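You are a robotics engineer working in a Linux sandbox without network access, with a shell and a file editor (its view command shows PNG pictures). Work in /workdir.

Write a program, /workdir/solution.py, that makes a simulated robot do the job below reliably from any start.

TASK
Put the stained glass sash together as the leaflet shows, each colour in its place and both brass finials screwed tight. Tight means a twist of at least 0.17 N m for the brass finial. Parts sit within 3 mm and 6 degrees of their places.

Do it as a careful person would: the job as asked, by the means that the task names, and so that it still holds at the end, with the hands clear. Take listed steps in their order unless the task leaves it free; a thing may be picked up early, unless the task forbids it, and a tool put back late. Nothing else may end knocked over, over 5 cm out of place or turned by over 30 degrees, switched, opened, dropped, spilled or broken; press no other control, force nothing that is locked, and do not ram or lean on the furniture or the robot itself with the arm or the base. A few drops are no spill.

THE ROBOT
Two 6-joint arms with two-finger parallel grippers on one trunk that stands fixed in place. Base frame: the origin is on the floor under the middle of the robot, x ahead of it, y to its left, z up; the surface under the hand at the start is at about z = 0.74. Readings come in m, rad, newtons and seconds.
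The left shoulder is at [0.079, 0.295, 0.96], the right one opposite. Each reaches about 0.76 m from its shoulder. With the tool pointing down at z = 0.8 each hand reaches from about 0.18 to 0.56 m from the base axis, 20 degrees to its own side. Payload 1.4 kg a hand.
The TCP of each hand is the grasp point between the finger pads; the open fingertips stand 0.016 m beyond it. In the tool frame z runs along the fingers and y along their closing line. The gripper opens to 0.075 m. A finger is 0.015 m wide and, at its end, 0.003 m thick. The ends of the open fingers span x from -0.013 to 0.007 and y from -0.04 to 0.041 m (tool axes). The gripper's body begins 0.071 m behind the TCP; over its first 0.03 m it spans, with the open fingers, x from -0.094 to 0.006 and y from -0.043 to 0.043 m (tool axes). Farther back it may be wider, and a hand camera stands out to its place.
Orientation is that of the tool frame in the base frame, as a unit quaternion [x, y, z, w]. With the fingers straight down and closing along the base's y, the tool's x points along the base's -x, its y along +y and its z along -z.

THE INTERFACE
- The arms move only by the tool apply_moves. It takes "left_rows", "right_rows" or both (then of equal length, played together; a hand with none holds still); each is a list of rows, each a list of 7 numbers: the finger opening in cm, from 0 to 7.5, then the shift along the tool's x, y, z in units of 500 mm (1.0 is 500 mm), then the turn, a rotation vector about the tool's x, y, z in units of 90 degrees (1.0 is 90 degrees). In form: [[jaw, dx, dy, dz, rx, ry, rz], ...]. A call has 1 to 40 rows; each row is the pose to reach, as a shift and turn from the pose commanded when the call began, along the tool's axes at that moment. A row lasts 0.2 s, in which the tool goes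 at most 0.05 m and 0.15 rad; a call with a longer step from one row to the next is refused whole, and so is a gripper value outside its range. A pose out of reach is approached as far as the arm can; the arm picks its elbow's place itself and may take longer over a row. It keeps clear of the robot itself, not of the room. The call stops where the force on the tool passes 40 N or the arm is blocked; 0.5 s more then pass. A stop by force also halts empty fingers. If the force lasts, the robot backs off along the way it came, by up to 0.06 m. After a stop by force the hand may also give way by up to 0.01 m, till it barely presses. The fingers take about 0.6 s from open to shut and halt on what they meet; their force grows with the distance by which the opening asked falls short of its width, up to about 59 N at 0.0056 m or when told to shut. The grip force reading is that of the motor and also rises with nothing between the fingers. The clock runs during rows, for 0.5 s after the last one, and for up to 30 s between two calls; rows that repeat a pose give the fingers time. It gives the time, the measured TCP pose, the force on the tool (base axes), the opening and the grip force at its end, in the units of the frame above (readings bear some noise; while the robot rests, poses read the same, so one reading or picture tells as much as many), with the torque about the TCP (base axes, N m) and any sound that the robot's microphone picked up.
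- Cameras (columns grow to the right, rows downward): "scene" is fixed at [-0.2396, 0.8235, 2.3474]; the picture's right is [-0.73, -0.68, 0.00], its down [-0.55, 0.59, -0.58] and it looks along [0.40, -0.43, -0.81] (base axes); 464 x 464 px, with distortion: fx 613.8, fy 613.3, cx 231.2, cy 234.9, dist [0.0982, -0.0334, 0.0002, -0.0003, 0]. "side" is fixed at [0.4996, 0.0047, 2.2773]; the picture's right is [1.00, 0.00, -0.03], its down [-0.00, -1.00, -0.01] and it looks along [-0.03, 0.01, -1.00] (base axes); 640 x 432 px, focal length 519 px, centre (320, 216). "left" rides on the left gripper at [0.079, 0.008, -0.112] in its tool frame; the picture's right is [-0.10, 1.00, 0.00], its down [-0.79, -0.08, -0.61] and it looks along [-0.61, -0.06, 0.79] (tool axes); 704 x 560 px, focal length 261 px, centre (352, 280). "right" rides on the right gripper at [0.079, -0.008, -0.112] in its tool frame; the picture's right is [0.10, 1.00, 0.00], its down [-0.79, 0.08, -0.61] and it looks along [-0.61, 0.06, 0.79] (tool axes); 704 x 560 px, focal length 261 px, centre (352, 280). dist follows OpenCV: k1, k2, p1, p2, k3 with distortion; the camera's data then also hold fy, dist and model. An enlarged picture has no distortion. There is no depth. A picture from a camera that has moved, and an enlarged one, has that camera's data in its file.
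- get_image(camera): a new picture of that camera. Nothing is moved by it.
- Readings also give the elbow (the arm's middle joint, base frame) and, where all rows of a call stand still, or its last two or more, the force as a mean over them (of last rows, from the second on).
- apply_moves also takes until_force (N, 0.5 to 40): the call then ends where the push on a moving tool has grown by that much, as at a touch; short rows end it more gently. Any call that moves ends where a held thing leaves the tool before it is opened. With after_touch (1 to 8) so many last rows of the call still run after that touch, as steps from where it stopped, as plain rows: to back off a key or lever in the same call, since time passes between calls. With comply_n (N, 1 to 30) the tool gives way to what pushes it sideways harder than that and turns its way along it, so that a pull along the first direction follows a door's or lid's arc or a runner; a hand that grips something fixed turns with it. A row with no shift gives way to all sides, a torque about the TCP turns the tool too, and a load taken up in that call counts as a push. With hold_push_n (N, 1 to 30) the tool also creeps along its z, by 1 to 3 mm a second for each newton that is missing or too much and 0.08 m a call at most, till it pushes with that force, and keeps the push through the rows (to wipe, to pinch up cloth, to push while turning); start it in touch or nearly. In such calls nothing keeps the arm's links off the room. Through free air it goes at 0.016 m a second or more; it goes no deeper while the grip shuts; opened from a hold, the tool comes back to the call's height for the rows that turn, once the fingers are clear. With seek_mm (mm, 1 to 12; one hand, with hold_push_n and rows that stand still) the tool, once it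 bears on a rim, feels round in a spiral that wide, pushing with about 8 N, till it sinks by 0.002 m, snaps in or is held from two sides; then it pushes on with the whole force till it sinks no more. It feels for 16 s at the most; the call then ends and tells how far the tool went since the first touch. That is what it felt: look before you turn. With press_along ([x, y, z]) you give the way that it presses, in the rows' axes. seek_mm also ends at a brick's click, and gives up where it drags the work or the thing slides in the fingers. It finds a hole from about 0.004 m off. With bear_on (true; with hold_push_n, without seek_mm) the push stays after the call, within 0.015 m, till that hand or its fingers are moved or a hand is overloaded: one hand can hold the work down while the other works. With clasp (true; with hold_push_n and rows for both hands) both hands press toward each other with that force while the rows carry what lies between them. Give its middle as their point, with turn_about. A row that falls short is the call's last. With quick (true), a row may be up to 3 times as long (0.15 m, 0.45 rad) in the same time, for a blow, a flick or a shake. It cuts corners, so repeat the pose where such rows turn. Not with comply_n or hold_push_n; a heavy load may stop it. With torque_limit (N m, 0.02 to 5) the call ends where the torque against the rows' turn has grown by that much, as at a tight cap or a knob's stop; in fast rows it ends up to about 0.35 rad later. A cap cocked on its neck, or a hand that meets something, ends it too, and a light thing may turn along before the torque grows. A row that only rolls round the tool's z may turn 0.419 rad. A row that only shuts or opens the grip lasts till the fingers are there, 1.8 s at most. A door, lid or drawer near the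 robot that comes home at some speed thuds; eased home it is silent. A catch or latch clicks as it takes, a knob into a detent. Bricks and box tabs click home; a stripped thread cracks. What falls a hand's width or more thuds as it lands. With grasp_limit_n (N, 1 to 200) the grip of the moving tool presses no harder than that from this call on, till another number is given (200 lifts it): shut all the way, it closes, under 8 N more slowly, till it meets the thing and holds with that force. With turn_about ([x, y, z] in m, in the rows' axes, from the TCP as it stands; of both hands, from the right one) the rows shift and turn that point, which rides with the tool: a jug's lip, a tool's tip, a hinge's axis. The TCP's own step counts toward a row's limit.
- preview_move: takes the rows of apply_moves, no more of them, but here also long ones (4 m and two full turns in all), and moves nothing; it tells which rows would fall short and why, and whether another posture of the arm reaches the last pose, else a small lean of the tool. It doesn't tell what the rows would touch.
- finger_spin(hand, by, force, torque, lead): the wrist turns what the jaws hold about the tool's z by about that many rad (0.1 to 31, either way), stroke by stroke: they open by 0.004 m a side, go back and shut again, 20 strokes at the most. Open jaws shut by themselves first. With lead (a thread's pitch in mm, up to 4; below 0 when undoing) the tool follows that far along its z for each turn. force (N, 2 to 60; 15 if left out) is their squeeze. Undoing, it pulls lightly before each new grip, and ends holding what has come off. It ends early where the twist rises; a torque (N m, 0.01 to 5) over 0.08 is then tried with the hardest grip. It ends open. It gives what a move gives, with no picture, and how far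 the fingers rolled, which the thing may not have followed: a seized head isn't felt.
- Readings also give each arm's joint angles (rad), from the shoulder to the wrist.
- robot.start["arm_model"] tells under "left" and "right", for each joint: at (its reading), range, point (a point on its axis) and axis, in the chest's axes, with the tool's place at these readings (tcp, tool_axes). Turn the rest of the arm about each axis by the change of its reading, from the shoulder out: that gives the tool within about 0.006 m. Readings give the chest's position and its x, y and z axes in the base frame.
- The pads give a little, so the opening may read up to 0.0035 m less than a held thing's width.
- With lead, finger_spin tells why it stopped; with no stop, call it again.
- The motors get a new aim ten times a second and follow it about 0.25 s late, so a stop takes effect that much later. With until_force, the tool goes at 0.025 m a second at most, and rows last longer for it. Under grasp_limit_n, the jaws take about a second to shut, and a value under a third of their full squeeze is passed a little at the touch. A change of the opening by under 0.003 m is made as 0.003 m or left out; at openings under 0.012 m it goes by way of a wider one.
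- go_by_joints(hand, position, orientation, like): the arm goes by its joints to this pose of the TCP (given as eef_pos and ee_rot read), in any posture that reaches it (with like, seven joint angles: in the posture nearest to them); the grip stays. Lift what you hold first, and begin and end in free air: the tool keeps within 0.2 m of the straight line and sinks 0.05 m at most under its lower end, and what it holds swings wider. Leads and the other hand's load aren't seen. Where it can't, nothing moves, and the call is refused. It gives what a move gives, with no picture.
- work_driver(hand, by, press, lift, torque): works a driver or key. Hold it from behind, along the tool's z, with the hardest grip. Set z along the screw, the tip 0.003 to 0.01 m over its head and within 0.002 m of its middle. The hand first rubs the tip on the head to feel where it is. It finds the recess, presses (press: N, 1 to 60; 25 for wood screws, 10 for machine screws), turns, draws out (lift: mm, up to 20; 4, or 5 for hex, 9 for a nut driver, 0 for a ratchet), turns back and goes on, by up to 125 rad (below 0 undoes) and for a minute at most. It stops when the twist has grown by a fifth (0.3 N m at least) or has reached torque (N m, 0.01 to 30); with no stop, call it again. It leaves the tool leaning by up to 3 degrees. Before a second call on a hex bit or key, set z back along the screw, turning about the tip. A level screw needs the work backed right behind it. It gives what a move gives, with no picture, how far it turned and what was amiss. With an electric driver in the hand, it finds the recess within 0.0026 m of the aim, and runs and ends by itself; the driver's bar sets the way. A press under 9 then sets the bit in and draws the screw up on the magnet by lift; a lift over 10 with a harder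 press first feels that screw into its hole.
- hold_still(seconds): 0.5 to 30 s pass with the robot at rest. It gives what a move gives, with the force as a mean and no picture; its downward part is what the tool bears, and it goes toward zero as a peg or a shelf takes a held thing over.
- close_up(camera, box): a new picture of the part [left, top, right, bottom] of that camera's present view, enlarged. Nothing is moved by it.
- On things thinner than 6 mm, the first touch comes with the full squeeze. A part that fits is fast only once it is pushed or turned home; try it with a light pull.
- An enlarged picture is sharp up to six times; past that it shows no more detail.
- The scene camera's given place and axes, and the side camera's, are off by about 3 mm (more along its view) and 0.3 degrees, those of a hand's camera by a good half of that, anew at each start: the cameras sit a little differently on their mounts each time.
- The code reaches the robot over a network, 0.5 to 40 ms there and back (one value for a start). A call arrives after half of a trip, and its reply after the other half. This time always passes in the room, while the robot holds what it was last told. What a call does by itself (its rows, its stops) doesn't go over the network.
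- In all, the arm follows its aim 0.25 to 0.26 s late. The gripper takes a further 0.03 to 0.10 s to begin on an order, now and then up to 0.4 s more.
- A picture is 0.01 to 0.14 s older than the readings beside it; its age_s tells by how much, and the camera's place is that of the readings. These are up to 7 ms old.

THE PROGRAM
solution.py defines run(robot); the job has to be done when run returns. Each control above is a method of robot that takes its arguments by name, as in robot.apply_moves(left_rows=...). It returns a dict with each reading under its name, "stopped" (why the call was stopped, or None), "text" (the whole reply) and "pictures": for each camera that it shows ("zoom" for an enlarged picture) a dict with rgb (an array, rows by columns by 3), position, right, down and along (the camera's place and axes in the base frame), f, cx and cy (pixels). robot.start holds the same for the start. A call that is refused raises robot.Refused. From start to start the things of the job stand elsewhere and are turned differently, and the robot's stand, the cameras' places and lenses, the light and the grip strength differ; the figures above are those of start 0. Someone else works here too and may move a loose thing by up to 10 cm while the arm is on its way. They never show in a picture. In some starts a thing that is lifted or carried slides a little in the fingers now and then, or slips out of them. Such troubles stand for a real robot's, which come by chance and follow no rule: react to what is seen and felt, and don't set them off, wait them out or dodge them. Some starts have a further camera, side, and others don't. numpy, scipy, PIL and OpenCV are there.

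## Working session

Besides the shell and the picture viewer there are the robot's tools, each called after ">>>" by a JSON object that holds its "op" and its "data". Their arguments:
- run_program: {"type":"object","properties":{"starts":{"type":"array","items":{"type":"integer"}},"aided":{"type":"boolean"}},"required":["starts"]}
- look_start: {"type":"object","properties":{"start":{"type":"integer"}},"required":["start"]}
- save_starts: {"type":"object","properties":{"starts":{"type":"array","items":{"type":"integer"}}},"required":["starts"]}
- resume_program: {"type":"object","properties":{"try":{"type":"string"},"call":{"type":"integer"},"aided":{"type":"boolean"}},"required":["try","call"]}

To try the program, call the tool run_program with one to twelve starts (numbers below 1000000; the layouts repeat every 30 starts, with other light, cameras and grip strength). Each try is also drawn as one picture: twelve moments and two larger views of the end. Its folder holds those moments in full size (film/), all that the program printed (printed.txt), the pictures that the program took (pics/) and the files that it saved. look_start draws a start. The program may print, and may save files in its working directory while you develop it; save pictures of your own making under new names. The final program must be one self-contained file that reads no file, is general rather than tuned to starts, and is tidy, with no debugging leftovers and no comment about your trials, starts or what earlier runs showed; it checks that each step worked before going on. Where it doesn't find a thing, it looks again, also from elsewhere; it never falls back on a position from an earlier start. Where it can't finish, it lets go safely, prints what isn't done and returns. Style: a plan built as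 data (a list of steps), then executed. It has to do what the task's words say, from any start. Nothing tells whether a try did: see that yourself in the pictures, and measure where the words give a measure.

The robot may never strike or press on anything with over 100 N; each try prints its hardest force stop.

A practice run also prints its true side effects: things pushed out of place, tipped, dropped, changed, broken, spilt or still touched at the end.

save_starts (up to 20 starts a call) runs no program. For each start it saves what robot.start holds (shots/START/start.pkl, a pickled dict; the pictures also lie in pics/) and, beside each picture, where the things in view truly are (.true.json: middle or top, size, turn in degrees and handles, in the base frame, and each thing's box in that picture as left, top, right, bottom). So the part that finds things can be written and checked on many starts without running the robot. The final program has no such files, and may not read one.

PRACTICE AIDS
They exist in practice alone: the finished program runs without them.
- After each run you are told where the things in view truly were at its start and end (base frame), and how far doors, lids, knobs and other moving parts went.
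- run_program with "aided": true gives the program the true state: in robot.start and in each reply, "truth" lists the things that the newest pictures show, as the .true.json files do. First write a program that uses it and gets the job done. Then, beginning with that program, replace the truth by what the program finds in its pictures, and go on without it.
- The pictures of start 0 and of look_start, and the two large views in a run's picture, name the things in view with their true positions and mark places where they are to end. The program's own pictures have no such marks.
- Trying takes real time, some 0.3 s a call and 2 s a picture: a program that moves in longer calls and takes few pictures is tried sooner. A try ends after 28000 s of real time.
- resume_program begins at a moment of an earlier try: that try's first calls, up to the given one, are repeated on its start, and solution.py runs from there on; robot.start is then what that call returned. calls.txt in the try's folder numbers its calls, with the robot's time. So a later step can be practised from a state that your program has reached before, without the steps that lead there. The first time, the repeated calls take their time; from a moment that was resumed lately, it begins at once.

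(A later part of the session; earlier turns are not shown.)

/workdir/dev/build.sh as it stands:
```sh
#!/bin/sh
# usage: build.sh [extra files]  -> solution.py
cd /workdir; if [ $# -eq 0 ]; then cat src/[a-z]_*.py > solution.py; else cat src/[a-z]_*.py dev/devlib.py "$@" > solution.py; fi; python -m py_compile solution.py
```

```bash
cd /workdir && echo "def bore_evidence(*a): return 0.0" >> dev/mock.py && sleep 300; cat /tmp/o1 /tmp/o2 | cut -c1-200 | awk '$2>9 && ($2<15 || $2>23)'; cat dev/trace.py dev/full.py dev/drop.py
```

```text
r 10 OK 599 58s []
r 11 OK 557 81s []
r 12 OK 514 58s []
r 13 OK 552 55s []
r 14 OK 521 55s []
r 24 OK 532 57s ['the finial stands a little elsewhere']
r 25 OK 530 53s ['the finial stands a little elsewhere']
r 26 OK 627 85s []
r 27 OK 517 59s ['the finial stands a little elsewhere']
r 28 OK 539 76s ['the finial stands a little elsewhere']
import io,traceback,functools
LOG=open('log.txt','w') if 'Stub' not in globals() else sys.stdout
SAVE_OVERLAYS=False
class Counted:
    def __init__(s,robot,n=0): s.__dict__.update(robot=robot,n=n,start=robot.start,Refused=robot.Refused,t=0,last=None)
    def __getattr__(s,name):
        f=getattr(s.robot,name)
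        def call(**k):
            s.n+=1; w=time.time(); r=f(**k); s.t=r.get('t',s.t); s.last=r; a=STATS.setdefault(name,[0,0,0]); a[0]+=1; a[1]+=round(time.time()-w,2); a[2]+=len(k.get('left_rows') or k.get('right_rows') or [])
            txt=r.get('text','')
            extra=[l for l in txt.split('\n') if not l.startswith(('t:','left_','right_','chest ')) and l.strip() and 'joints allow' not in l] if name not in ('get_image','close_up') else []
            if extra: log('   !',name,' | '.join(extra)[:400])
            return r
        return call
STATS={}; ROBOT=[None]; T0=time.time()
def log(*a): print('[%d %.0fs w%.0f]'%(ROBOT[0].n,ROBOT[0].t,time.time()-T0),*a,file=LOG,flush=True)
class Pk(pickle.Pickler):
    def persistent_id(s,o):
        if o is ROBOT[0]: return 'robot'
        if isinstance(o,np.ndarray) and o.dtype==np.uint8 and o.ndim==3: return ('png',cv2.imencode('.jpg',o,[cv2.IMWRITE_JPEG_QUALITY,97])[1].tobytes())
        if isinstance(o,Shape): return 'shape:'+next(k for k,v in SHAPES.items() if v is o)
        if isinstance(o,type) and globals().get(o.__name__) is o: return 'class:'+o.__name__
class Upk(pickle.Unpickler):
    def persistent_load(s,p): return cv2.imdecode(np.frombuffer(p[1],np.uint8),1) if p[0]=='png' else ROBOT[0] if p=='robot' else SHAPES[p[6:]] if p[:6]=='shape:' else globals()[p[6:]]
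def dump(obj,name):
    try: Pk(open(name,'wb')).dump(obj)
    except Exception as e: log('dump failed',repr(e))
def load(name):
    o=Upk(open(name,'rb')).load()
    if hasattr(o,'planner'): o.planner.least_gap=LEAST_GAPS[0]; o.planner.falls={}; o.planner.seats={}
    return o
def wrap(cls,name):
    def deco(f):
        old=getattr(cls,name); setattr(cls,name,lambda s,*a,**k: f(old,s,*a,**k)); return f
    return deco
FITS=[]; _fit=fit
def fit(scene,views,bodies,**k):
    r=_fit(scene,views,bodies,**k); FITS.append((views,r)); return r
def in_seat(fitting): return tw(inverse(fitting.seat())@fitting.part.pose()@inverse(fitting.twist))
@wrap(Hands,'locate')
def _(old,s,bodies,arms,*a,**k):
    FITS.clear(); before=[b.pose() for b in bodies]; rel=[b.relative() for b in bodies]; ok=False
    saved=s.scene.save()
    try: r=old(s,bodies,arms,*a,**k); ok=True; return r
    finally:
        log('  look' if ok else '  LOST',''.join(a.hand[0] for a in arms),'; '.join('%s %s d%s'%(b,'/'.join('%.2f'%r.get(b,-1) for _,r in FITS),tw(inverse(T)@b.relative()).round(1)) for b,T in zip(bodies,rel)))
        if FITS and (SAVE_OVERLAYS or not ok):
            for i,v in enumerate(FITS[0][0]): overlay(s.scene,v,'o%04d_%d.jpg'%(ROBOT[0].n,i))
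        if FITS and (SAVE_OVERLAYS or not ok): dump((s.scene,saved,bodies,FITS[0][0]),'loc_%04d.pkl'%ROBOT[0].n)
@wrap(Worker,'take')
def _(old,s,way):
    log('take',way.body,way.arm,'grasp',tw(way.grasp.poses).round(0),'rough' if way.grasp.rough else '','at',way.body.centre().round(3)*100); old(s,way); log('  width %.1f force %.0f'%(way.arm.width*1000,way.arm.reply[way.arm.hand+'_gripper_force']))
@wrap(Worker,'settle')
def _(old,s,arm,target,point=FINGERTIP,*a,**k):
    n=ROBOT[0].n; m=arm.miss(target,point); old(s,arm,target,point,*a,**k); log('  settle',ROBOT[0].n-n,m*1000,'->',arm.miss(target,point)*1000,tw(target@inverse(arm.pose()))[3:])
def traced(name):
    @wrap(Worker,name)
    def _(old,s,fitting,*a,**k):
        saved={n:getattr(Arm,n) for n in ('steer','press','glide')}; tr=[]
        for n,f in saved.items(): setattr(Arm,n,lambda a_,*b,f=f,n=n,**c: (f(a_,*b,**c),tr.append(('' if n=='steer' else n[0].upper())+'(%.1f %.1f %.1f)'%tuple(in_seat(fitting)[:3])))[0])
        r=None
        try: r=old(s,fitting,*a,**k); return r
        finally:
            for n,f in saved.items(): setattr(Arm,n,f)
            log('  '+name,r,' '.join(tr),in_seat(fitting)[3:].round(1))
traced('enter'); traced('lower')
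def wrench(arm): return 'F',np.round(arm.reply[arm.hand+'_wrist_force'],1),'T',np.round(arm.reply[arm.hand+'_wrist_torque'],2)
@wrap(Worker,'twist')
def _(old,s,arm,tools,grip,*a):
    r=old(s,arm,tools,grip,*a); log('  twist',grip,r,'h %.1f'%((tools[0][2,3]-s.frame.pose()[2,3])/MM-183-20),'off',tw(inverse(tools[0])@arm.pose())[[0,1,2,5]].round(1)); return r
@wrap(Surveyor,'prove')
def _(old,s,t,v,T,fallen):
    FITS.clear(); r=old(s,t,v,T,fallen); b=t.group[0]
    if FITS and (r or fallen): log('  prove',b,r,(T[:2,3]*100).round(0),' '.join('/'.join('%.0f'%(100*f[1].get(x,0)) for x in t.group) for f in FITS),*([b.centre()*1000,b.pose()[2,:3]] if r and fallen else []))
    if FITS and fallen: overlay(s.scene,FITS[-1][0][1],'p%04d.jpg'%ROBOT[0].n)
    FITS.clear(); return r
@wrap(Surveyor,'overview')
def _(old,s,arm):
    r=old(s,arm); log(' overview',arm,'%.2f'%np.median(list(FITS[-1][1].values()) or [0]),[str(g[0]) for g in s.missing]); overlay(s.scene,r[0],'v%04d.jpg'%ROBOT[0].n); FITS.clear(); return r
def xy(T): return '(%.0f,%.0f,%.0f)'%(T[0,3]*100,T[1,3]*100,np.degrees(np.arctan2(T[1,1],T[0,1]))-90)
def moves_text(moves): return ' '.join(f"{m.body.kind[:3]}{m.arm.hand[0].upper()}{'~'*int(m.grasp.rough)}{'!'*int(m.body.kind=='frame' and m.grasp.widths<.025)}" for m in moves)
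@wrap(Planner,'rehearse')
def _(old,s,site,*a):
    t=time.process_time(); r=old(s,site,*a); log('site',xy(site),'bad',r[1],'%.0fs'%(time.process_time()-t),moves_text(r[0])); return r
@wrap(Worker,'carry')
def _(old,s,way): log('CARRY',way.body,'to',xy(way.goal)); old(s,way); log('  down at',xy(way.body.pose()))

RESUME=None; UPTO=99
_print=print; NOTES=[]
def print(*a,**k):
    if k: return _print(*a,**k)
    log('###',*a); e=sys.exc_info()[1]
    if e is not None:
        tb=traceback.extract_tb(e.__traceback__); log('    at',' > '.join(f.name for f in tb if f.name not in('_','<lambda>','achieve')))
        if not isinstance(e,Trouble): log(traceback.format_exc())
        if not isinstance(e,(Trouble,)) or len(NOTES)>=14 or sum(n.split(':',1)[1]==str(e)[:60] for n in NOTES[-2:])==2-('no hand' in str(e)) and 'no hand' in NOTES[-1]+'no hand'*('no hand' not in str(e)): raise KeyboardInterrupt
        NOTES.append('%d:%s'%(ROBOT[0].n,str(e)[:60])); dump(BUILDER[0],'fail_%04d.pkl'%ROBOT[0].n)
BUILDER=[None]
def run(robot):
    ROBOT[0]=robot=Counted(robot)
    if RESUME: W=load(RESUME); robot.n=int(RESUME[-8:-4])
    else: W=Builder(robot); W.done=0
    BUILDER[0]=W
    try:
        while W.done<min(UPTO,len(PLAN)):
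            dump(W,'state_%04d.pkl'%robot.n); log('TASK',W.done,PLAN[W.done].words)
            if not W.achieve(PLAN[W.done]): W.give_up(); break
            W.done+=1
        dump(W,'state_%04d.pkl'%robot.n)
    except (Exception,KeyboardInterrupt) as e: log(traceback.format_exc()); NOTES.append(repr(e.__context__ or e)[:80])
    log('END',W.done,STATS,'cpu',time.process_time()); _print('done',W.done,'of',len(PLAN),'troubles',len(NOTES),NOTES[-1:])
# test only: lets parts fall on their way, to practise the recovery
@wrap(Worker,'insert')
def _(old,s,fitting):
    if not hasattr(s,'todrop'):
        s.rg=np.random.default_rng(int(abs(s.robot.start['pictures']['left']['position'][0])*1e7)); k=s.rg.integers(3)
        s.todrop=[STEPS[i] for i in [(s.rg.integers(2),8+s.rg.integers(3)),(2+s.rg.integers(3),5+s.rg.integers(3),12),(2+s.rg.integers(3),8+s.rg.integers(3))][k]]
    if fitting.step in s.todrop:
        s.todrop.remove(fitting.step); arm=fitting.arm; path=find_path(s.scene,arm,arm.solve(fitting.tool(fitting.entry+.022),margin=.5)); f=s.rg.uniform(.1,.75)
        arm.follow(path[:1+int(f*len(path))],TRAVEL_PACE); log('DROP',fitting.part,'share %.2f'%f,fitting.part.centre()*1000); arm.grip(arm.width+.02); raise Stopped('dropped '+fitting.part.kind)
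    return old(s,fitting)
```

```bash
cd /workdir && cat /tmp/o1 /tmp/o2 | awk '{print $3}' | sort | uniq -c; pgrep -fa st.py; tail -2 dev/mock.py; sh dev/build.sh dev/trace.py dev/full.py && wc -l solution.py && cp -r src bak_src_0930
```

```text
     30 OK
FRICTION*=1e-3
def bore_evidence(*a): return 0.0
2585 solution.py
```

>>> {"op": "run_program", "data": {"starts": [169,135,197,205,207,212,214,221,228,229,232,239]}}

```text
start 169: the program ran to its end; ended at 172 s after 91 calls; force stops 0; side effects: none; picture: runs/032_start169/film.png
truly, at the start (base frame, m): sash frame middle [0.479, 0.014, 0.837], turned -93.0 degrees; upright bar middle [0.323, 0.304, 0.828], turned -57.0 degrees; upright bar middle [0.382, 0.341, 0.828], turned -57.0 degrees; blue pane middle [0.47, 0.246, 0.778], turned -82.0 degrees; red pane middle [0.551, -0.29, 0.778], turned -87.0 degrees; blue pane middle [0.431, -0.296, 0.778], turned -87.0 degrees; yellow pane middle [0.491, -0.293, 0.778], turned -87.0 degrees; green pane middle [0.589, 0.262, 0.778], turned -82.0 degrees; yellow pane middle [0.53, 0.254, 0.778], turned -82.0 degrees; cross bar middle [0.563, -0.152, 0.747], turned 92.0 degrees; cross bar middle [0.381, -0.046, 0.747], turned -82.0 degrees; cross bar middle [0.251, -0.019, 0.747], turned -90.0 degrees; head rail middle [0.319, 0.019, 0.75], turned -84.0 degrees; brass finial middle [0.619, 0.36, 0.752], turned 106.0 degrees; brass finial middle [0.363, -0.195, 0.752], turned -41.0 degrees; mullion block middle [0.352, 0.323, 0.751], turned -57.0 degrees
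truly, at the end (base frame, m): sash frame middle [0.479, 0.014, 0.837], turned -93.0 degrees; upright bar middle [0.323, 0.304, 0.828], turned -57.0 degrees; upright bar middle [0.382, 0.341, 0.828], turned -57.0 degrees; blue pane middle [0.47, 0.246, 0.778], turned -82.0 degrees; red pane middle [0.551, -0.29, 0.778], turned -87.0 degrees; blue pane middle [0.431, -0.296, 0.778], turned -87.0 degrees; yellow pane middle [0.491, -0.293, 0.778], turned -87.0 degrees; green pane middle [0.589, 0.262, 0.778], turned -82.0 degrees; yellow pane middle [0.53, 0.254, 0.778], turned -82.0 degrees; cross bar middle [0.563, -0.152, 0.747], turned 92.0 degrees; cross bar middle [0.397, -0.46, 0.747], turned 161.0 degrees; cross bar middle [0.251, -0.019, 0.747], turned -90.0 degrees; head rail middle [0.402, 0.48, 0.75], turned -25.0 degrees; brass finial middle [0.577, 0.404, 0.752], turned 30.0 degrees; brass finial middle [0.363, -0.195, 0.752], turned -41.0 degrees; mullion block middle [0.352, 0.323, 0.751], turned -57.0 degrees
done 1 of 19 troubles 2 ["IndexError('list index out of range')"]

start 135: the program ran to its end; ended at 201 s after 90 calls; force stops 0; side effects: none; picture: runs/032_start135/film.png
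truly, at the start (base frame, m): sash frame middle [0.661, 0.074, 0.837], turned -166.0 degrees; upright bar middle [0.51, 0.373, 0.828], turned -120.0 degrees; upright bar middle [0.571, 0.338, 0.828], turned -120.0 degrees; blue pane middle [0.471, 0.23, 0.778], turned -99.0 degrees; red pane middle [0.595, -0.309, 0.778], turned -112.0 degrees; blue pane middle [0.484, -0.265, 0.778], turned -112.0 degrees; yellow pane middle [0.54, -0.287, 0.778], turned -112.0 degrees; green pane middle [0.589, 0.212, 0.778], turned -99.0 degrees; yellow pane middle [0.53, 0.221, 0.778], turned -99.0 degrees; cross bar middle [0.479, -0.158, 0.747], turned 133.0 degrees; cross bar middle [0.346, 0.173, 0.747], turned 62.0 degrees; cross bar middle [0.714, -0.057, 0.747], turned -91.0 degrees; head rail middle [0.336, -0.041, 0.75], turned -96.0 degrees; brass finial middle [0.393, 0.271, 0.752], turned 111.0 degrees; brass finial middle [0.548, -0.13, 0.752], turned -109.0 degrees; mullion block middle [0.541, 0.356, 0.751], turned -120.0 degrees
truly, at the end (base frame, m): sash frame middle [0.661, 0.074, 0.837], turned -166.0 degrees; upright bar middle [0.51, 0.373, 0.828], turned -120.0 degrees; upright bar middle [0.571, 0.338, 0.828], turned -120.0 degrees; blue pane middle [0.471, 0.23, 0.778], turned -99.0 degrees; red pane middle [0.595, -0.309, 0.778], turned -112.0 degrees; blue pane middle [0.484, -0.265, 0.778], turned -112.0 degrees; yellow pane middle [0.54, -0.287, 0.778], turned -112.0 degrees; green pane middle [0.589, 0.212, 0.778], turned -99.0 degrees; yellow pane middle [0.53, 0.221, 0.778], turned -99.0 degrees; cross bar middle [0.411, -0.502, 0.747], turned 95.0 degrees; cross bar middle [0.346, 0.173, 0.747], turned 62.0 degrees; cross bar middle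 [0.714, -0.057, 0.747], turned -91.0 degrees; head rail middle [0.338, -0.5, 0.75], turned 94.0 degrees; brass finial middle [0.393, 0.271, 0.752], turned 111.0 degrees; brass finial middle [0.52, -0.123, 0.752], turned 178.0 degrees; pane rack middle [0.54, -0.287, 0.75], turned -112.0 degrees
done 1 of 19 troubles 2 ["IndexError('list index out of range')"]

start 197: the program ran to its end; ended at 1627 s after 876 calls; force stops 0; side effects: none; picture: runs/032_start197/film.png
truly, at the start (base frame, m): sash frame middle [0.48, 0.0, 0.837], turned -90.0 degrees; upright bar middle [0.279, 0.266, 0.828], turned -60.0 degrees; upright bar middle [0.339, 0.302, 0.828], turned -60.0 degrees; blue pane middle [0.435, 0.281, 0.778], turned -105.0 degrees; red pane middle [0.416, -0.267, 0.778], turned -77.0 degrees; blue pane middle [0.299, -0.295, 0.778], turned -77.0 degrees; yellow pane middle [0.358, -0.281, 0.778], turned -77.0 degrees; green pane middle [0.551, 0.25, 0.778], turned -105.0 degrees; yellow pane middle [0.493, 0.266, 0.778], turned -105.0 degrees; cross bar middle [0.41, -0.016, 0.747], turned 77.0 degrees; cross bar middle [0.555, -0.099, 0.747], turned 89.0 degrees; cross bar middle [0.547, 0.011, 0.747], turned 92.0 degrees; head rail middle [0.311, -0.038, 0.75], turned 86.0 degrees; brass finial middle [0.665, 0.017, 0.752], turned -167.0 degrees; brass finial middle [0.401, -0.176, 0.752], turned -130.0 degrees; pane rack middle [0.358, -0.281, 0.75], turned -77.0 degrees
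truly, at the end (base frame, m): sash frame middle [0.329, 0.001, 0.837], turned -100.0 degrees; upright bar middle [0.321, -0.042, 0.831], turned -100.0 degrees; upright bar middle [0.336, 0.044, 0.831], turned -100.0 degrees; blue pane middle [0.344, 0.087, 0.798], turned 80.0 degrees; red pane middle [0.328, 0.001, 0.798], turned -100.0 degrees; blue pane middle [0.313, -0.085, 0.798], turned 80.0 degrees; yellow pane middle [0.314, -0.085, 0.87], turned -100.0 degrees; green pane middle [0.329, 0.0, 0.87], turned 80.0 degrees; yellow pane middle [0.344, 0.087, 0.87], turned 80.0 degrees; cross bar middle [0.313, -0.085, 0.834], turned 80.0 degrees; cross bar middle [0.344, 0.088, 0.834], turned 80.0 degrees; cross bar middle [0.329, 0.001, 0.834], turned 80.0 degrees; head rail middle [0.329, 0.001, 0.913], turned 80.0 degrees; brass finial middle [0.304, -0.133, 0.939], turned -107.0 degrees; brass finial middle [0.353, 0.135, 0.939], turned 164.0 degrees; mullion block middle [0.309, 0.284, 0.751], turned -60.0 degrees
done 19 of 19 troubles 1 ["268:the cross bar isn't where it was"]

start 205: the program ran to its end; ended at 1938 s after 1043 calls; force stops 0; side effects: none; picture: runs/032_start205/film.png
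truly, at the start (base frame, m): sash frame middle [0.593, 0.028, 0.837], turned -67.0 degrees; upright bar middle [0.385, 0.441, 0.828], turned -106.0 degrees; upright bar middle [0.452, 0.422, 0.828], turned -106.0 degrees; blue pane middle [0.412, 0.313, 0.778], turned -93.0 degrees; red pane middle [0.57, -0.294, 0.778], turned -122.0 degrees; blue pane middle [0.468, -0.231, 0.778], turned -122.0 degrees; yellow pane middle [0.519, -0.262, 0.778], turned -122.0 degrees; green pane middle [0.532, 0.307, 0.778], turned -93.0 degrees; yellow pane middle [0.472, 0.31, 0.778], turned -93.0 degrees; cross bar middle [0.435, 0.11, 0.747], turned 0.0 degrees; cross bar middle [0.33, 0.192, 0.747], turned 3.0 degrees; cross bar middle [0.443, -0.093, 0.747], turned 79.0 degrees; head rail middle [0.318, -0.076, 0.75], turned -90.0 degrees; brass finial middle [0.646, 0.403, 0.752], turned 8.0 degrees; brass finial middle [0.384, -0.185, 0.752], turned -169.0 degrees; mullion block middle [0.418, 0.432, 0.751], turned -106.0 degrees
truly, at the end (base frame, m): sash frame middle [0.329, 0.006, 0.837], turned -91.0 degrees; upright bar middle [0.329, 0.05, 0.831], turned 88.0 degrees; upright bar middle [0.328, -0.038, 0.831], turned 89.0 degrees; blue pane middle [0.33, 0.094, 0.798], turned 89.0 degrees; red pane middle [0.328, 0.005, 0.798], turned -91.0 degrees; blue pane middle [0.327, -0.082, 0.798], turned -91.0 degrees; yellow pane middle [0.327, -0.082, 0.87], turned -91.0 degrees; green pane middle [0.328, 0.006, 0.87], turned 89.0 degrees; yellow pane middle [0.33, 0.094, 0.87], turned -91.0 degrees; cross bar middle [0.327, -0.082, 0.834], turned 89.0 degrees; cross bar middle [0.33, 0.093, 0.834], turned -91.0 degrees; cross bar middle [0.329, 0.005, 0.834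], turned 89.0 degrees; head rail middle [0.328, 0.005, 0.913], turned -91.0 degrees; brass finial middle [0.331, 0.142, 0.939], turned 102.0 degrees; brass finial middle [0.326, -0.13, 0.939], turned -119.0 degrees; mullion block middle [0.418, 0.432, 0.751], turned -106.0 degrees
done 19 of 19 troubles 2 ['512:the left hand was stopped: stopped in row 4 (left hand): the']

start 207: the program ran to its end; ended at 1800 s after 1068 calls; force stops 0; side effects: none; picture: runs/032_start207/film.png
truly, at the start (base frame, m): sash frame middle [0.616, 0.167, 0.837], turned -14.0 degrees; upright bar middle [0.439, 0.519, 0.828], turned -82.0 degrees; upright bar middle [0.508, 0.529, 0.828], turned -82.0 degrees; blue pane middle [0.359, 0.369, 0.778], turned -81.0 degrees; red pane middle [0.557, -0.209, 0.778], turned -92.0 degrees; blue pane middle [0.437, -0.205, 0.778], turned -92.0 degrees; yellow pane middle [0.497, -0.207, 0.778], turned -92.0 degrees; green pane middle [0.477, 0.387, 0.778], turned -81.0 degrees; yellow pane middle [0.418, 0.378, 0.778], turned -81.0 degrees; cross bar middle [0.533, 0.003, 0.747], turned -153.0 degrees; cross bar middle [0.347, 0.253, 0.747], turned 164.0 degrees; cross bar middle [0.43, 0.033, 0.747], turned 169.0 degrees; head rail middle [0.332, 0.039, 0.75], turned -93.0 degrees; brass finial middle [0.565, 0.414, 0.752], turned 85.0 degrees; brass finial middle [0.686, -0.042, 0.752], turned -60.0 degrees; pane rack middle [0.418, 0.378, 0.75], turned -81.0 degrees
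truly, at the end (base frame, m): sash frame middle [0.328, 0.001, 0.837], turned -91.0 degrees; upright bar middle [0.327, -0.042, 0.831], turned 89.0 degrees; upright bar middle [0.329, 0.045, 0.831], turned 88.0 degrees; blue pane middle [0.331, 0.089, 0.798], turned 88.0 degrees; red pane middle [0.328, 0.002, 0.798], turned -91.0 degrees; blue pane middle [0.326, -0.087, 0.798], turned -91.0 degrees; yellow pane middle [0.326, -0.086, 0.87], turned -91.0 degrees; green pane middle [0.328, 0.001, 0.87], turned 89.0 degrees; yellow pane middle [0.33, 0.088, 0.87], turned 89.0 degrees; cross bar middle [0.328, 0.001, 0.834], turned -91.0 degrees; cross bar middle [0.33, 0.089, 0.834], turned 89.0 degrees; cross bar middle [0.326, -0.087, 0.834], turned 89.0 degrees; head rail middle [0.327, 0.001, 0.913], turned -91.0 degrees; brass finial middle [0.331, 0.137, 0.939], turned 123.0 degrees; brass finial middle [0.325, -0.135, 0.939], turned -114.0 degrees; pane rack middle [0.417, 0.378, 0.75], turned -82.0 degrees
done 19 of 19 troubles 0 []

start 212: the program ran to its end; ended at 1713 s after 933 calls; force stops 0; side effects: none; picture: runs/032_start212/film.png
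truly, at the start (base frame, m): sash frame middle [0.48, 0.05, 0.837], turned -90.0 degrees; upright bar middle [0.376, 0.442, 0.828], turned -82.0 degrees; upright bar middle [0.446, 0.451, 0.828], turned -82.0 degrees; blue pane middle [0.397, 0.333, 0.778], turned -102.0 degrees; red pane middle [0.497, -0.239, 0.778], turned -112.0 degrees; blue pane middle [0.386, -0.194, 0.778], turned -112.0 degrees; yellow pane middle [0.441, -0.217, 0.778], turned -112.0 degrees; green pane middle [0.514, 0.307, 0.778], turned -102.0 degrees; yellow pane middle [0.456, 0.32, 0.778], turned -102.0 degrees; cross bar middle [0.578, 0.001, 0.747], turned -94.0 degrees; cross bar middle [0.556, 0.189, 0.747], turned -66.0 degrees; cross bar middle [0.565, -0.115, 0.747], turned 90.0 degrees; head rail middle [0.298, 0.072, 0.75], turned 101.0 degrees; brass finial middle [0.59, 0.358, 0.752], turned -36.0 degrees; brass finial middle [0.387, -0.037, 0.752], turned -107.0 degrees; pane rack middle [0.441, -0.217, 0.75], turned -112.0 degrees
truly, at the end (base frame, m): sash frame middle [0.339, 0.026, 0.837], turned -110.0 degrees; upright bar middle [0.324, -0.015, 0.831], turned 70.0 degrees; upright bar middle [0.354, 0.067, 0.831], turned 70.0 degrees; blue pane middle [0.368, 0.108, 0.798], turned 70.0 degrees; red pane middle [0.339, 0.027, 0.798], turned -110.0 degrees; blue pane middle [0.309, -0.057, 0.798], turned -110.0 degrees; yellow pane middle [0.309, -0.056, 0.87], turned -110.0 degrees; green pane middle [0.34, 0.026, 0.87], turned 70.0 degrees; yellow pane middle [0.368, 0.108, 0.87], turned 70.0 degrees; cross bar middle [0.309, -0.057, 0.834], turned -109.0 degrees; cross bar middle [0.369, 0.108, 0.834], turned -110.0 degrees; cross bar middle [0.339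, 0.026, 0.834], turned 70.0 degrees; head rail middle [0.34, 0.026, 0.913], turned 70.0 degrees; brass finial middle [0.293, -0.102, 0.939], turned -86.0 degrees; brass finial middle [0.385, 0.154, 0.939], turned 174.0 degrees; mullion block middle [0.411, 0.446, 0.751], turned -82.0 degrees
done 19 of 19 troubles 0 []

start 214: the program ran to its end; ended at 1241 s after 611 calls; force stops 0; side effects: none; picture: runs/032_start214/film.png
truly, at the start (base frame, m): sash frame middle [0.511, -0.037, 0.837], turned -83.0 degrees; upright bar middle [0.371, 0.38, 0.828], turned -80.0 degrees; upright bar middle [0.44, 0.392, 0.828], turned -80.0 degrees; blue pane middle [0.492, 0.201, 0.778], turned -86.0 degrees; red pane middle [0.534, -0.303, 0.778], turned -105.0 degrees; blue pane middle [0.418, -0.271, 0.778], turned -105.0 degrees; yellow pane middle [0.476, -0.287, 0.778], turned -105.0 degrees; green pane middle [0.612, 0.21, 0.778], turned -86.0 degrees; yellow pane middle [0.552, 0.205, 0.778], turned -86.0 degrees; cross bar middle [0.364, 0.193, 0.747], turned -69.0 degrees; cross bar middle [0.257, -0.15, 0.747], turned 87.0 degrees; cross bar middle [0.69, 0.09, 0.747], turned 132.0 degrees; head rail middle [0.311, -0.081, 0.75], turned -86.0 degrees; brass finial middle [0.694, 0.276, 0.752], turned -36.0 degrees; brass finial middle [0.412, -0.169, 0.752], turned -134.0 degrees; mullion block middle [0.406, 0.386, 0.751], turned -80.0 degrees
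truly, at the end (base frame, m): sash frame middle [0.369, 0.061, 0.837], turned -80.0 degrees; upright bar middle [0.377, 0.018, 0.831], turned -81.0 degrees; upright bar middle [0.362, 0.104, 0.831], turned 100.0 degrees; blue pane middle [0.355, 0.148, 0.798], turned -80.0 degrees; red pane middle [0.369, 0.062, 0.798], turned -80.0 degrees; blue pane middle [0.384, -0.026, 0.798], turned -81.0 degrees; yellow pane middle [0.476, -0.287, 0.778], turned -105.0 degrees; green pane middle [0.569, 0.212, 0.778], turned -85.0 degrees; yellow pane middle [0.509, 0.207, 0.778], turned -85.0 degrees; cross bar middle [0.369, 0.062, 0.848], turned -80.0 degrees; cross bar middle [0.384, -0.026, 0.834], turned 99.0 degrees; cross bar middle [0.369, 0.062, 0.834], turned 100.0 degrees; head rail middle [0.311, -0.081, 0.75], turned -86.0 degrees; brass finial middle [0.367, 0.518, 0.752], turned 80.0 degrees; brass finial middle [0.412, -0.169, 0.752], turned -134.0 degrees; pane rack middle [0.509, 0.207, 0.75], turned -85.0 degrees
done 8 of 19 troubles 5 ['Trouble("the cross bar doesn\'t sit in its place")']

start 221: the program ran to its end; ended at 1771 s after 1069 calls; force stops 0; side effects: none; picture: runs/032_start221/film.png
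truly, at the start (base frame, m): sash frame middle [0.492, -0.096, 0.837], turned -80.0 degrees; upright bar middle [0.344, 0.315, 0.828], turned -98.0 degrees; upright bar middle [0.413, 0.305, 0.828], turned -98.0 degrees; blue pane middle [0.491, 0.176, 0.778], turned -88.0 degrees; red pane middle [0.559, -0.406, 0.778], turned -86.0 degrees; blue pane middle [0.44, -0.415, 0.778], turned -86.0 degrees; yellow pane middle [0.5, -0.41, 0.778], turned -86.0 degrees; green pane middle [0.611, 0.181, 0.778], turned -88.0 degrees; yellow pane middle [0.551, 0.179, 0.778], turned -88.0 degrees; cross bar middle [0.695, -0.09, 0.747], turned -102.0 degrees; cross bar middle [0.386, 0.012, 0.747], turned 87.0 degrees; cross bar middle [0.613, -0.091, 0.747], turned -55.0 degrees; head rail middle [0.338, -0.36, 0.75], turned 76.0 degrees; brass finial middle [0.415, 0.149, 0.752], turned 135.0 degrees; brass finial middle [0.64, -0.268, 0.752], turned -73.0 degrees; mullion block middle [0.379, 0.31, 0.751], turned -98.0 degrees
truly, at the end (base frame, m): sash frame middle [0.379, 0.0, 0.837], turned -90.0 degrees; upright bar middle [0.379, 0.043, 0.831], turned 91.0 degrees; upright bar middle [0.379, -0.044, 0.831], turned 89.0 degrees; blue pane middle [0.379, 0.088, 0.798], turned -90.0 degrees; blue pane middle [0.38, -0.088, 0.798], turned 90.0 degrees; yellow pane middle [0.378, -0.088, 0.87], turned 90.0 degrees; green pane middle [0.379, 0.0, 0.87], turned -90.0 degrees; yellow pane middle [0.379, 0.087, 0.87], turned -91.0 degrees; cross bar middle [0.379, -0.088, 0.834], turned -90.0 degrees; cross bar middle [0.379, 0.087, 0.834], turned 89.0 degrees; cross bar middle [0.38, -0.001, 0.834], turned 89.0 degrees; head rail middle [0.38, -0.001, 0.913],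 turned -90.0 degrees; brass finial middle [0.38, 0.136, 0.939], turned -112.0 degrees; brass finial middle [0.379, -0.136, 0.939], turned 102.0 degrees; mullion block middle [0.378, 0.31, 0.751], turned -98.0 degrees; pane rack middle [0.498, -0.411, 0.75], turned -86.0 degrees
done 19 of 19 troubles 0 []

start 228: the program ran to its end; ended at 1844 s after 1051 calls; force stops 0; side effects: none; picture: runs/032_start228/film.png
truly, at the start (base frame, m): sash frame middle [0.505, 0.145, 0.837], turned 155.0 degrees; upright bar middle [0.446, 0.438, 0.828], turned -108.0 degrees; upright bar middle [0.513, 0.416, 0.828], turned -108.0 degrees; blue pane middle [0.489, 0.317, 0.778], turned -91.0 degrees; red pane middle [0.402, -0.248, 0.778], turned -108.0 degrees; blue pane middle [0.288, -0.211, 0.778], turned -108.0 degrees; yellow pane middle [0.345, -0.229, 0.778], turned -108.0 degrees; green pane middle [0.609, 0.314, 0.778], turned -91.0 degrees; yellow pane middle [0.549, 0.316, 0.778], turned -91.0 degrees; cross bar middle [0.514, 0.001, 0.747], turned -4.0 degrees; cross bar middle [0.29, 0.292, 0.747], turned -129.0 degrees; cross bar middle [0.48, -0.105, 0.747], turned 25.0 degrees; head rail middle [0.286, 0.029, 0.75], turned -91.0 degrees; brass finial middle [0.398, 0.323, 0.752], turned -152.0 degrees; brass finial middle [0.582, -0.076, 0.752], turned 107.0 degrees; pane rack middle [0.345, -0.229, 0.75], turned -108.0 degrees
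truly, at the end (base frame, m): sash frame middle [0.377, 0.04, 0.837], turned 91.0 degrees; upright bar middle [0.376, 0.083, 0.831], turned 91.0 degrees; upright bar middle [0.377, -0.004, 0.831], turned 91.0 degrees; blue pane middle [0.376, 0.128, 0.798], turned 90.0 degrees; red pane middle [0.377, 0.039, 0.798], turned -89.0 degrees; blue pane middle [0.377, -0.048, 0.798], turned -89.0 degrees; yellow pane middle [0.377, -0.048, 0.87], turned -90.0 degrees; green pane middle [0.377, 0.04, 0.87], turned 91.0 degrees; yellow pane middle [0.376, 0.126, 0.87], turned 90.0 degrees; cross bar middle [0.377, -0.048, 0.834], turned 91.0 degrees; cross bar middle [0.376, 0.126, 0.834], turned -90.0 degrees; cross bar middle [0.377, 0.039, 0.834], turned 91.0 degrees; head rail middle [0.376, 0.04, 0.913], turned 91.0 degrees; brass finial middle [0.375, 0.176, 0.939], turned 135.0 degrees; brass finial middle [0.378, -0.096, 0.939], turned -142.0 degrees; mullion block middle [0.478, 0.427, 0.751], turned -107.0 degrees
done 19 of 19 troubles 1 ["399:the cross bar isn't where it was"]

start 229: the program ran to its end; ended at 1662 s after 874 calls; force stops 0; side effects: none; picture: runs/032_start229/film.png
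truly, at the start (base frame, m): sash frame middle [0.479, 0.014, 0.837], turned -93.0 degrees; upright bar middle [0.323, 0.304, 0.828], turned -57.0 degrees; upright bar middle [0.382, 0.341, 0.828], turned -57.0 degrees; blue pane middle [0.47, 0.246, 0.778], turned -82.0 degrees; red pane middle [0.551, -0.29, 0.778], turned -87.0 degrees; blue pane middle [0.431, -0.296, 0.778], turned -87.0 degrees; yellow pane middle [0.491, -0.293, 0.778], turned -87.0 degrees; green pane middle [0.589, 0.262, 0.778], turned -82.0 degrees; yellow pane middle [0.53, 0.254, 0.778], turned -82.0 degrees; cross bar middle [0.563, -0.152, 0.747], turned 92.0 degrees; cross bar middle [0.381, -0.046, 0.747], turned -82.0 degrees; cross bar middle [0.251, -0.019, 0.747], turned -90.0 degrees; head rail middle [0.319, 0.019, 0.75], turned -84.0 degrees; brass finial middle [0.619, 0.36, 0.752], turned 106.0 degrees; brass finial middle [0.363, -0.195, 0.752], turned -41.0 degrees; mullion block middle [0.352, 0.323, 0.751], turned -57.0 degrees
truly, at the end (base frame, m): sash frame middle [0.353, 0.048, 0.837], turned -81.0 degrees; upright bar middle [0.36, 0.004, 0.831], turned -82.0 degrees; upright bar middle [0.347, 0.091, 0.831], turned -81.0 degrees; blue pane middle [0.34, 0.134, 0.798], turned -81.0 degrees; red pane middle [0.354, 0.047, 0.798], turned -81.0 degrees; blue pane middle [0.367, -0.039, 0.798], turned -81.0 degrees; yellow pane middle [0.367, -0.038, 0.87], turned -81.0 degrees; green pane middle [0.353, 0.048, 0.87], turned 99.0 degrees; yellow pane middle [0.34, 0.134, 0.87], turned 99.0 degrees; cross bar middle [0.353, 0.047, 0.834], turned 99.0 degrees; cross bar middle [0.367, -0.039, 0.834], turned -81.0 degrees; cross bar middle [0.34, 0.134, 0.834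], turned -82.0 degrees; head rail middle [0.353, 0.047, 0.913], turned -81.0 degrees; brass finial middle [0.332, 0.182, 0.939], turned 122.0 degrees; brass finial middle [0.374, -0.087, 0.939], turned -149.0 degrees; mullion block middle [0.352, 0.323, 0.751], turned -57.0 degrees
done 19 of 19 troubles 0 []

start 232: the program ran to its end; ended at 1750 s after 933 calls; force stops 0; side effects: none; picture: runs/032_start232/film.png
truly, at the start (base frame, m): sash frame middle [0.603, -0.065, 0.837], turned -6.0 degrees; upright bar middle [0.439, 0.362, 0.828], turned -86.0 degrees; upright bar middle [0.509, 0.367, 0.828], turned -86.0 degrees; blue pane middle [0.411, 0.234, 0.778], turned -109.0 degrees; red pane middle [0.471, -0.27, 0.778], turned -72.0 degrees; blue pane middle [0.357, -0.307, 0.778], turned -72.0 degrees; yellow pane middle [0.414, -0.289, 0.778], turned -72.0 degrees; green pane middle [0.525, 0.195, 0.778], turned -109.0 degrees; yellow pane middle [0.468, 0.215, 0.778], turned -109.0 degrees; cross bar middle [0.262, 0.317, 0.747], turned 96.0 degrees; cross bar middle [0.6, 0.088, 0.747], turned -116.0 degrees; cross bar middle [0.502, -0.152, 0.747], turned -11.0 degrees; head rail middle [0.346, -0.046, 0.75], turned 107.0 degrees; brass finial middle [0.273, 0.241, 0.752], turned 114.0 degrees; brass finial middle [0.337, -0.392, 0.752], turned 88.0 degrees; pane rack middle [0.414, -0.289, 0.75], turned -72.0 degrees
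truly, at the end (base frame, m): sash frame middle [0.371, -0.024, 0.837], turned -91.0 degrees; upright bar middle [0.371, -0.068, 0.831], turned 90.0 degrees; upright bar middle [0.372, 0.02, 0.831], turned 89.0 degrees; blue pane middle [0.372, 0.064, 0.798], turned -90.0 degrees; red pane middle [0.372, -0.024, 0.798], turned 89.0 degrees; blue pane middle [0.37, -0.111, 0.798], turned 90.0 degrees; yellow pane middle [0.371, -0.112, 0.87], turned -91.0 degrees; green pane middle [0.37, -0.024, 0.87], turned 89.0 degrees; yellow pane middle [0.372, 0.064, 0.87], turned 89.0 degrees; cross bar middle [0.371, -0.024, 0.834], turned -91.0 degrees; cross bar middle [0.372, 0.063, 0.834], turned -90.0 degrees; cross bar middle [0.37, -0.111, 0.834], turned 90.0 degrees; head rail middle [0.37, -0.024, 0.913], turned 89.0 degrees; brass finial middle [0.372, 0.112, 0.939], turned 147.0 degrees; brass finial middle [0.37, -0.16, 0.939], turned -128.0 degrees; mullion block middle [0.474, 0.364, 0.751], turned -86.0 degrees
done 19 of 19 troubles 0 []

start 239: the program ran to its end; ended at 1365 s after 814 calls; force stops 0; side effects: or nut is still touched; picture: runs/032_start239/film.png
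truly, at the start (base frame, m): sash frame middle [0.482, 0.037, 0.837], turned -91.0 degrees; upright bar middle [0.486, 0.397, 0.828], turned -60.0 degrees; upright bar middle [0.547, 0.431, 0.828], turned -60.0 degrees; blue pane middle [0.407, 0.278, 0.778], turned -94.0 degrees; red pane middle [0.569, -0.255, 0.778], turned -88.0 degrees; blue pane middle [0.449, -0.259, 0.778], turned -88.0 degrees; yellow pane middle [0.509, -0.257, 0.778], turned -88.0 degrees; green pane middle [0.526, 0.27, 0.778], turned -94.0 degrees; yellow pane middle [0.466, 0.274, 0.778], turned -94.0 degrees; cross bar middle [0.381, 0.094, 0.747], turned -175.0 degrees; cross bar middle [0.282, 0.125, 0.747], turned 78.0 degrees; cross bar middle [0.603, -0.114, 0.747], turned -132.0 degrees; head rail middle [0.379, -0.179, 0.75], turned 88.0 degrees; brass finial middle [0.334, 0.249, 0.752], turned 100.0 degrees; brass finial middle [0.403, -0.383, 0.752], turned -56.0 degrees; pane rack middle [0.509, -0.257, 0.75], turned -88.0 degrees
truly, at the end (base frame, m): sash frame middle [0.377, 0.003, 0.837], turned -90.0 degrees; upright bar middle [0.377, -0.041, 0.831], turned -90.0 degrees; upright bar middle [0.377, 0.047, 0.831], turned -89.0 degrees; blue pane middle [0.377, 0.091, 0.798], turned -90.0 degrees; red pane middle [0.377, 0.003, 0.798], turned -90.0 degrees; blue pane middle [0.377, -0.084, 0.798], turned -90.0 degrees; yellow pane middle [0.378, -0.084, 0.87], turned 90.0 degrees; cross bar middle [0.377, 0.09, 0.834], turned 90.0 degrees; cross bar middle [0.377, 0.002, 0.834], turned 90.0 degrees; cross bar middle [0.377, -0.084, 0.834], turned -90.0 degrees; head rail middle [0.377, 0.003, 0.913], turned 90.0 degrees; brass finial middle [0.376, 0.139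, 0.957], turned -177.0 degrees; brass finial middle [0.378, -0.133, 0.939], turned -172.0 degrees; pane rack middle [0.466, 0.274, 0.75], turned -94.0 degrees; mullion block middle [0.515, 0.414, 0.751], turned -61.0 degrees; pane rack middle [0.509, -0.257, 0.75], turned -88.0 degrees
done 16 of 19 troubles 4 ['Lost("the frame isn\'t where it was")']
```

```bash
cd /workdir; tail -42 runs/032_start169/log.txt | cut -c1-230; echo; tail -32 runs/032_start135/log.txt | head -12 | cut -c1-230
```

```text
                                        ~~~~~~~~~~~^^^
IndexError: list index out of range

[91 170s w550] Traceback (most recent call last):
  File "solution.py", line 2400, in achieve
    self.recover(trouble)
    ~~~~~~~~~~~~^^^^^^^^^
  File "solution.py", line 2392, in recover
    self.look_round(0, True)
    ~~~~~~~~~~~~~~~^^^^^^^^^
  File "solution.py", line 1953, in look_round
    self.look_for_missing(arm, fallen)
    ~~~~~~~~~~~~~~~~~~~~~^^^^^^^^^^^^^
  File "solution.py", line 1941, in look_for_missing
    if any(score > LIKELY and self.prove(template, view, T, fallen) for score, T in found):
       ~~~^^^^^^^^^^^^^^^^^^^^^^^^^^^^^^^^^^^^^^^^^^^^^^^^^^^^^^^^^^^^^^^^^^^^^^^^^^^^^^^^
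  File "solution.py", line 1941, in <genexpr>
    if any(score > LIKELY and self.prove(template, view, T, fallen) for score, T in found):
                              ~~~~~~~~~~^^^^^^^^^^^^^^^^^^^^^^^^^^^
  File "solution.py", line 2508, in <lambda>
    old=getattr(cls,name); setattr(cls,name,lambda s,*a,**k: f(old,s,*a,**k)); return f
                                                             ~^^^^^^^^^^^^^^
  File "solution.py", line 2549, in _
    if FITS and fallen: overlay(s.scene,FITS[-1][0][1],'p%04d.jpg'%ROBOT[0].n)
                                        ~~~~~~~~~~~^^^
IndexError: list index out of range

During handling of the above exception, another exception occurred:

Traceback (most recent call last):
  File "solution.py", line 2581, in run
    if not W.achieve(PLAN[W.done]): W.give_up(); break
           ~~~~~~~~~^^^^^^^^^^^^^^
  File "solution.py", line 2406, in achieve
    print(f"Couldn't {task.words} yet: {trouble}.")
    ~~~~~^^^^^^^^^^^^^^^^^^^^^^^^^^^^^^^^^^^^^^^^^^
  File "solution.py", line 2570, in print
    if not isinstance(e,(Trouble,)) or len(NOTES)>=14 or sum(n.split(':',1)[1]==str(e)[:60] for n in NOTES[-2:])==2-('no hand' in str(e)) and 'no hand' in NOTES[-1]+'no hand'*('no hand' not in str(e)): raise KeyboardInterrupt
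                                                                                                                                                                                                          ^^^^^^^^^^^^^^^^^^^^^^^
KeyboardInterrupt

[91 170s w550] END 1 {'go_by_joints': [2, 2.48, 0], 'apply_moves': [36, 98.10999999999999, 306], 'get_image': [11, 11.68, 0], 'close_up': [42, 69.98000000000002, 0]} cpu 91.459741842

  File "solution.py", line 1953, in look_round
    self.look_for_missing(arm, fallen)
    ~~~~~~~~~~~~~~~~~~~~~^^^^^^^^^^^^^
  File "solution.py", line 1941, in look_for_missing
    if any(score > LIKELY and self.prove(template, view, T, fallen) for score, T in found):
       ~~~^^^^^^^^^^^^^^^^^^^^^^^^^^^^^^^^^^^^^^^^^^^^^^^^^^^^^^^^^^^^^^^^^^^^^^^^^^^^^^^^
  File "solution.py", line 1941, in <genexpr>
    if any(score > LIKELY and self.prove(template, view, T, fallen) for score, T in found):
                              ~~~~~~~~~~^^^^^^^^^^^^^^^^^^^^^^^^^^^
  File "solution.py", line 2508, in <lambda>
    old=getattr(cls,name); setattr(cls,name,lambda s,*a,**k: f(old,s,*a,**k)); return f
                                                             ~^^^^^^^^^^^^^^
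```

```bash
cd /workdir && grep -n "###" -A1 runs/032_start{197,205,214,228,239}/log.txt | cut -c1-260
```

```text
runs/032_start197/log.txt:132:[268 494s w1148] ### Couldn't set in the cross bar at -87.4 mm yet: the cross bar isn't where it was.
runs/032_start197/log.txt-133-[268 494s w1148]     at install > transfer > take > locate
--
runs/032_start205/log.txt:76:[133 254s w662] ### Couldn't bring the frame and the parts in reach yet: the frame isn't where it was.
runs/032_start205/log.txt-77-[133 254s w662]     at prepare > carry > set_down > locate
--
runs/032_start205/log.txt:225:[512 951s w2119] ### Couldn't set in the yellow pane at 87.4 mm yet: the left hand was stopped: stopped in row 4 (left hand): the held thing left the tool; the commanded pose is now the measured one.
runs/032_start205/log.txt-226-[512 951s w2119]     at install > transfer > insert > travel > follow > send
--
runs/032_start214/log.txt:175:[389 660s w1535] ### Couldn't set in the cross bar at 0 mm yet: the cross bar isn't where it was.
runs/032_start214/log.txt-176-[389 660s w1535]     at install > transfer > insert > locate
--
runs/032_start214/log.txt:211:[444 806s w1814] ### Couldn't set in the cross bar at 0 mm yet: not found: cross bar.
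runs/032_start214/log.txt-212-[444 806s w1814]     at recover > look_round
--
runs/032_start214/log.txt:259:[532 975s w2166] ### Couldn't set in the cross bar at 0 mm yet: the cross bar doesn't sit in its place.
runs/032_start214/log.txt-260-[532 975s w2166]     at install
--
runs/032_start214/log.txt:275:[571 1094s w2384] ### Couldn't set in the cross bar at 0 mm yet: the cross bar doesn't sit in its place.
runs/032_start214/log.txt-276-[571 1094s w2384]     at install
--
runs/032_start214/log.txt:291:[611 1241s w2625] ### Couldn't set in the cross bar at 0 mm yet: the cross bar doesn't sit in its place.
runs/032_start214/log.txt-292-[611 1241s w2625]     at install
--
runs/032_start228/log.txt:184:[399 697s w1553] ### Couldn't set in the cross bar at 87.4 mm yet: the cross bar isn't where it was.
runs/032_start228/log.txt-185-[399 697s w1553]     at install > transfer > take > locate
--
runs/032_start239/log.txt:222:[492 795s w1662] ### Couldn't set in the head rail at 0 mm yet: the head rail isn't where it was.
runs/032_start239/log.txt-223-[492 795s w1662]     at install > transfer > take > locate
--
runs/032_start239/log.txt:253:[571 902s w1854] ### Couldn't put on the finial at -136 mm yet: the frame isn't where it was.
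runs/032_start239/log.txt-254-[571 902s w1854]     at install > transfer > insert > locate
--
runs/032_start239/log.txt:265:[605 961s w1944] ### Couldn't put on the finial at -136 mm yet: the frame isn't where it was.
runs/032_start239/log.txt-266-[605 961s w1944]     at install > transfer > insert > align > locate
--
runs/032_start239/log.txt:345:[814 1365s w2664] ### Couldn't put on the finial at 136 mm yet: the frame isn't where it was.
runs/032_start239/log.txt-346-[814 1365s w2664]     at install > transfer > insert > align > locate
```

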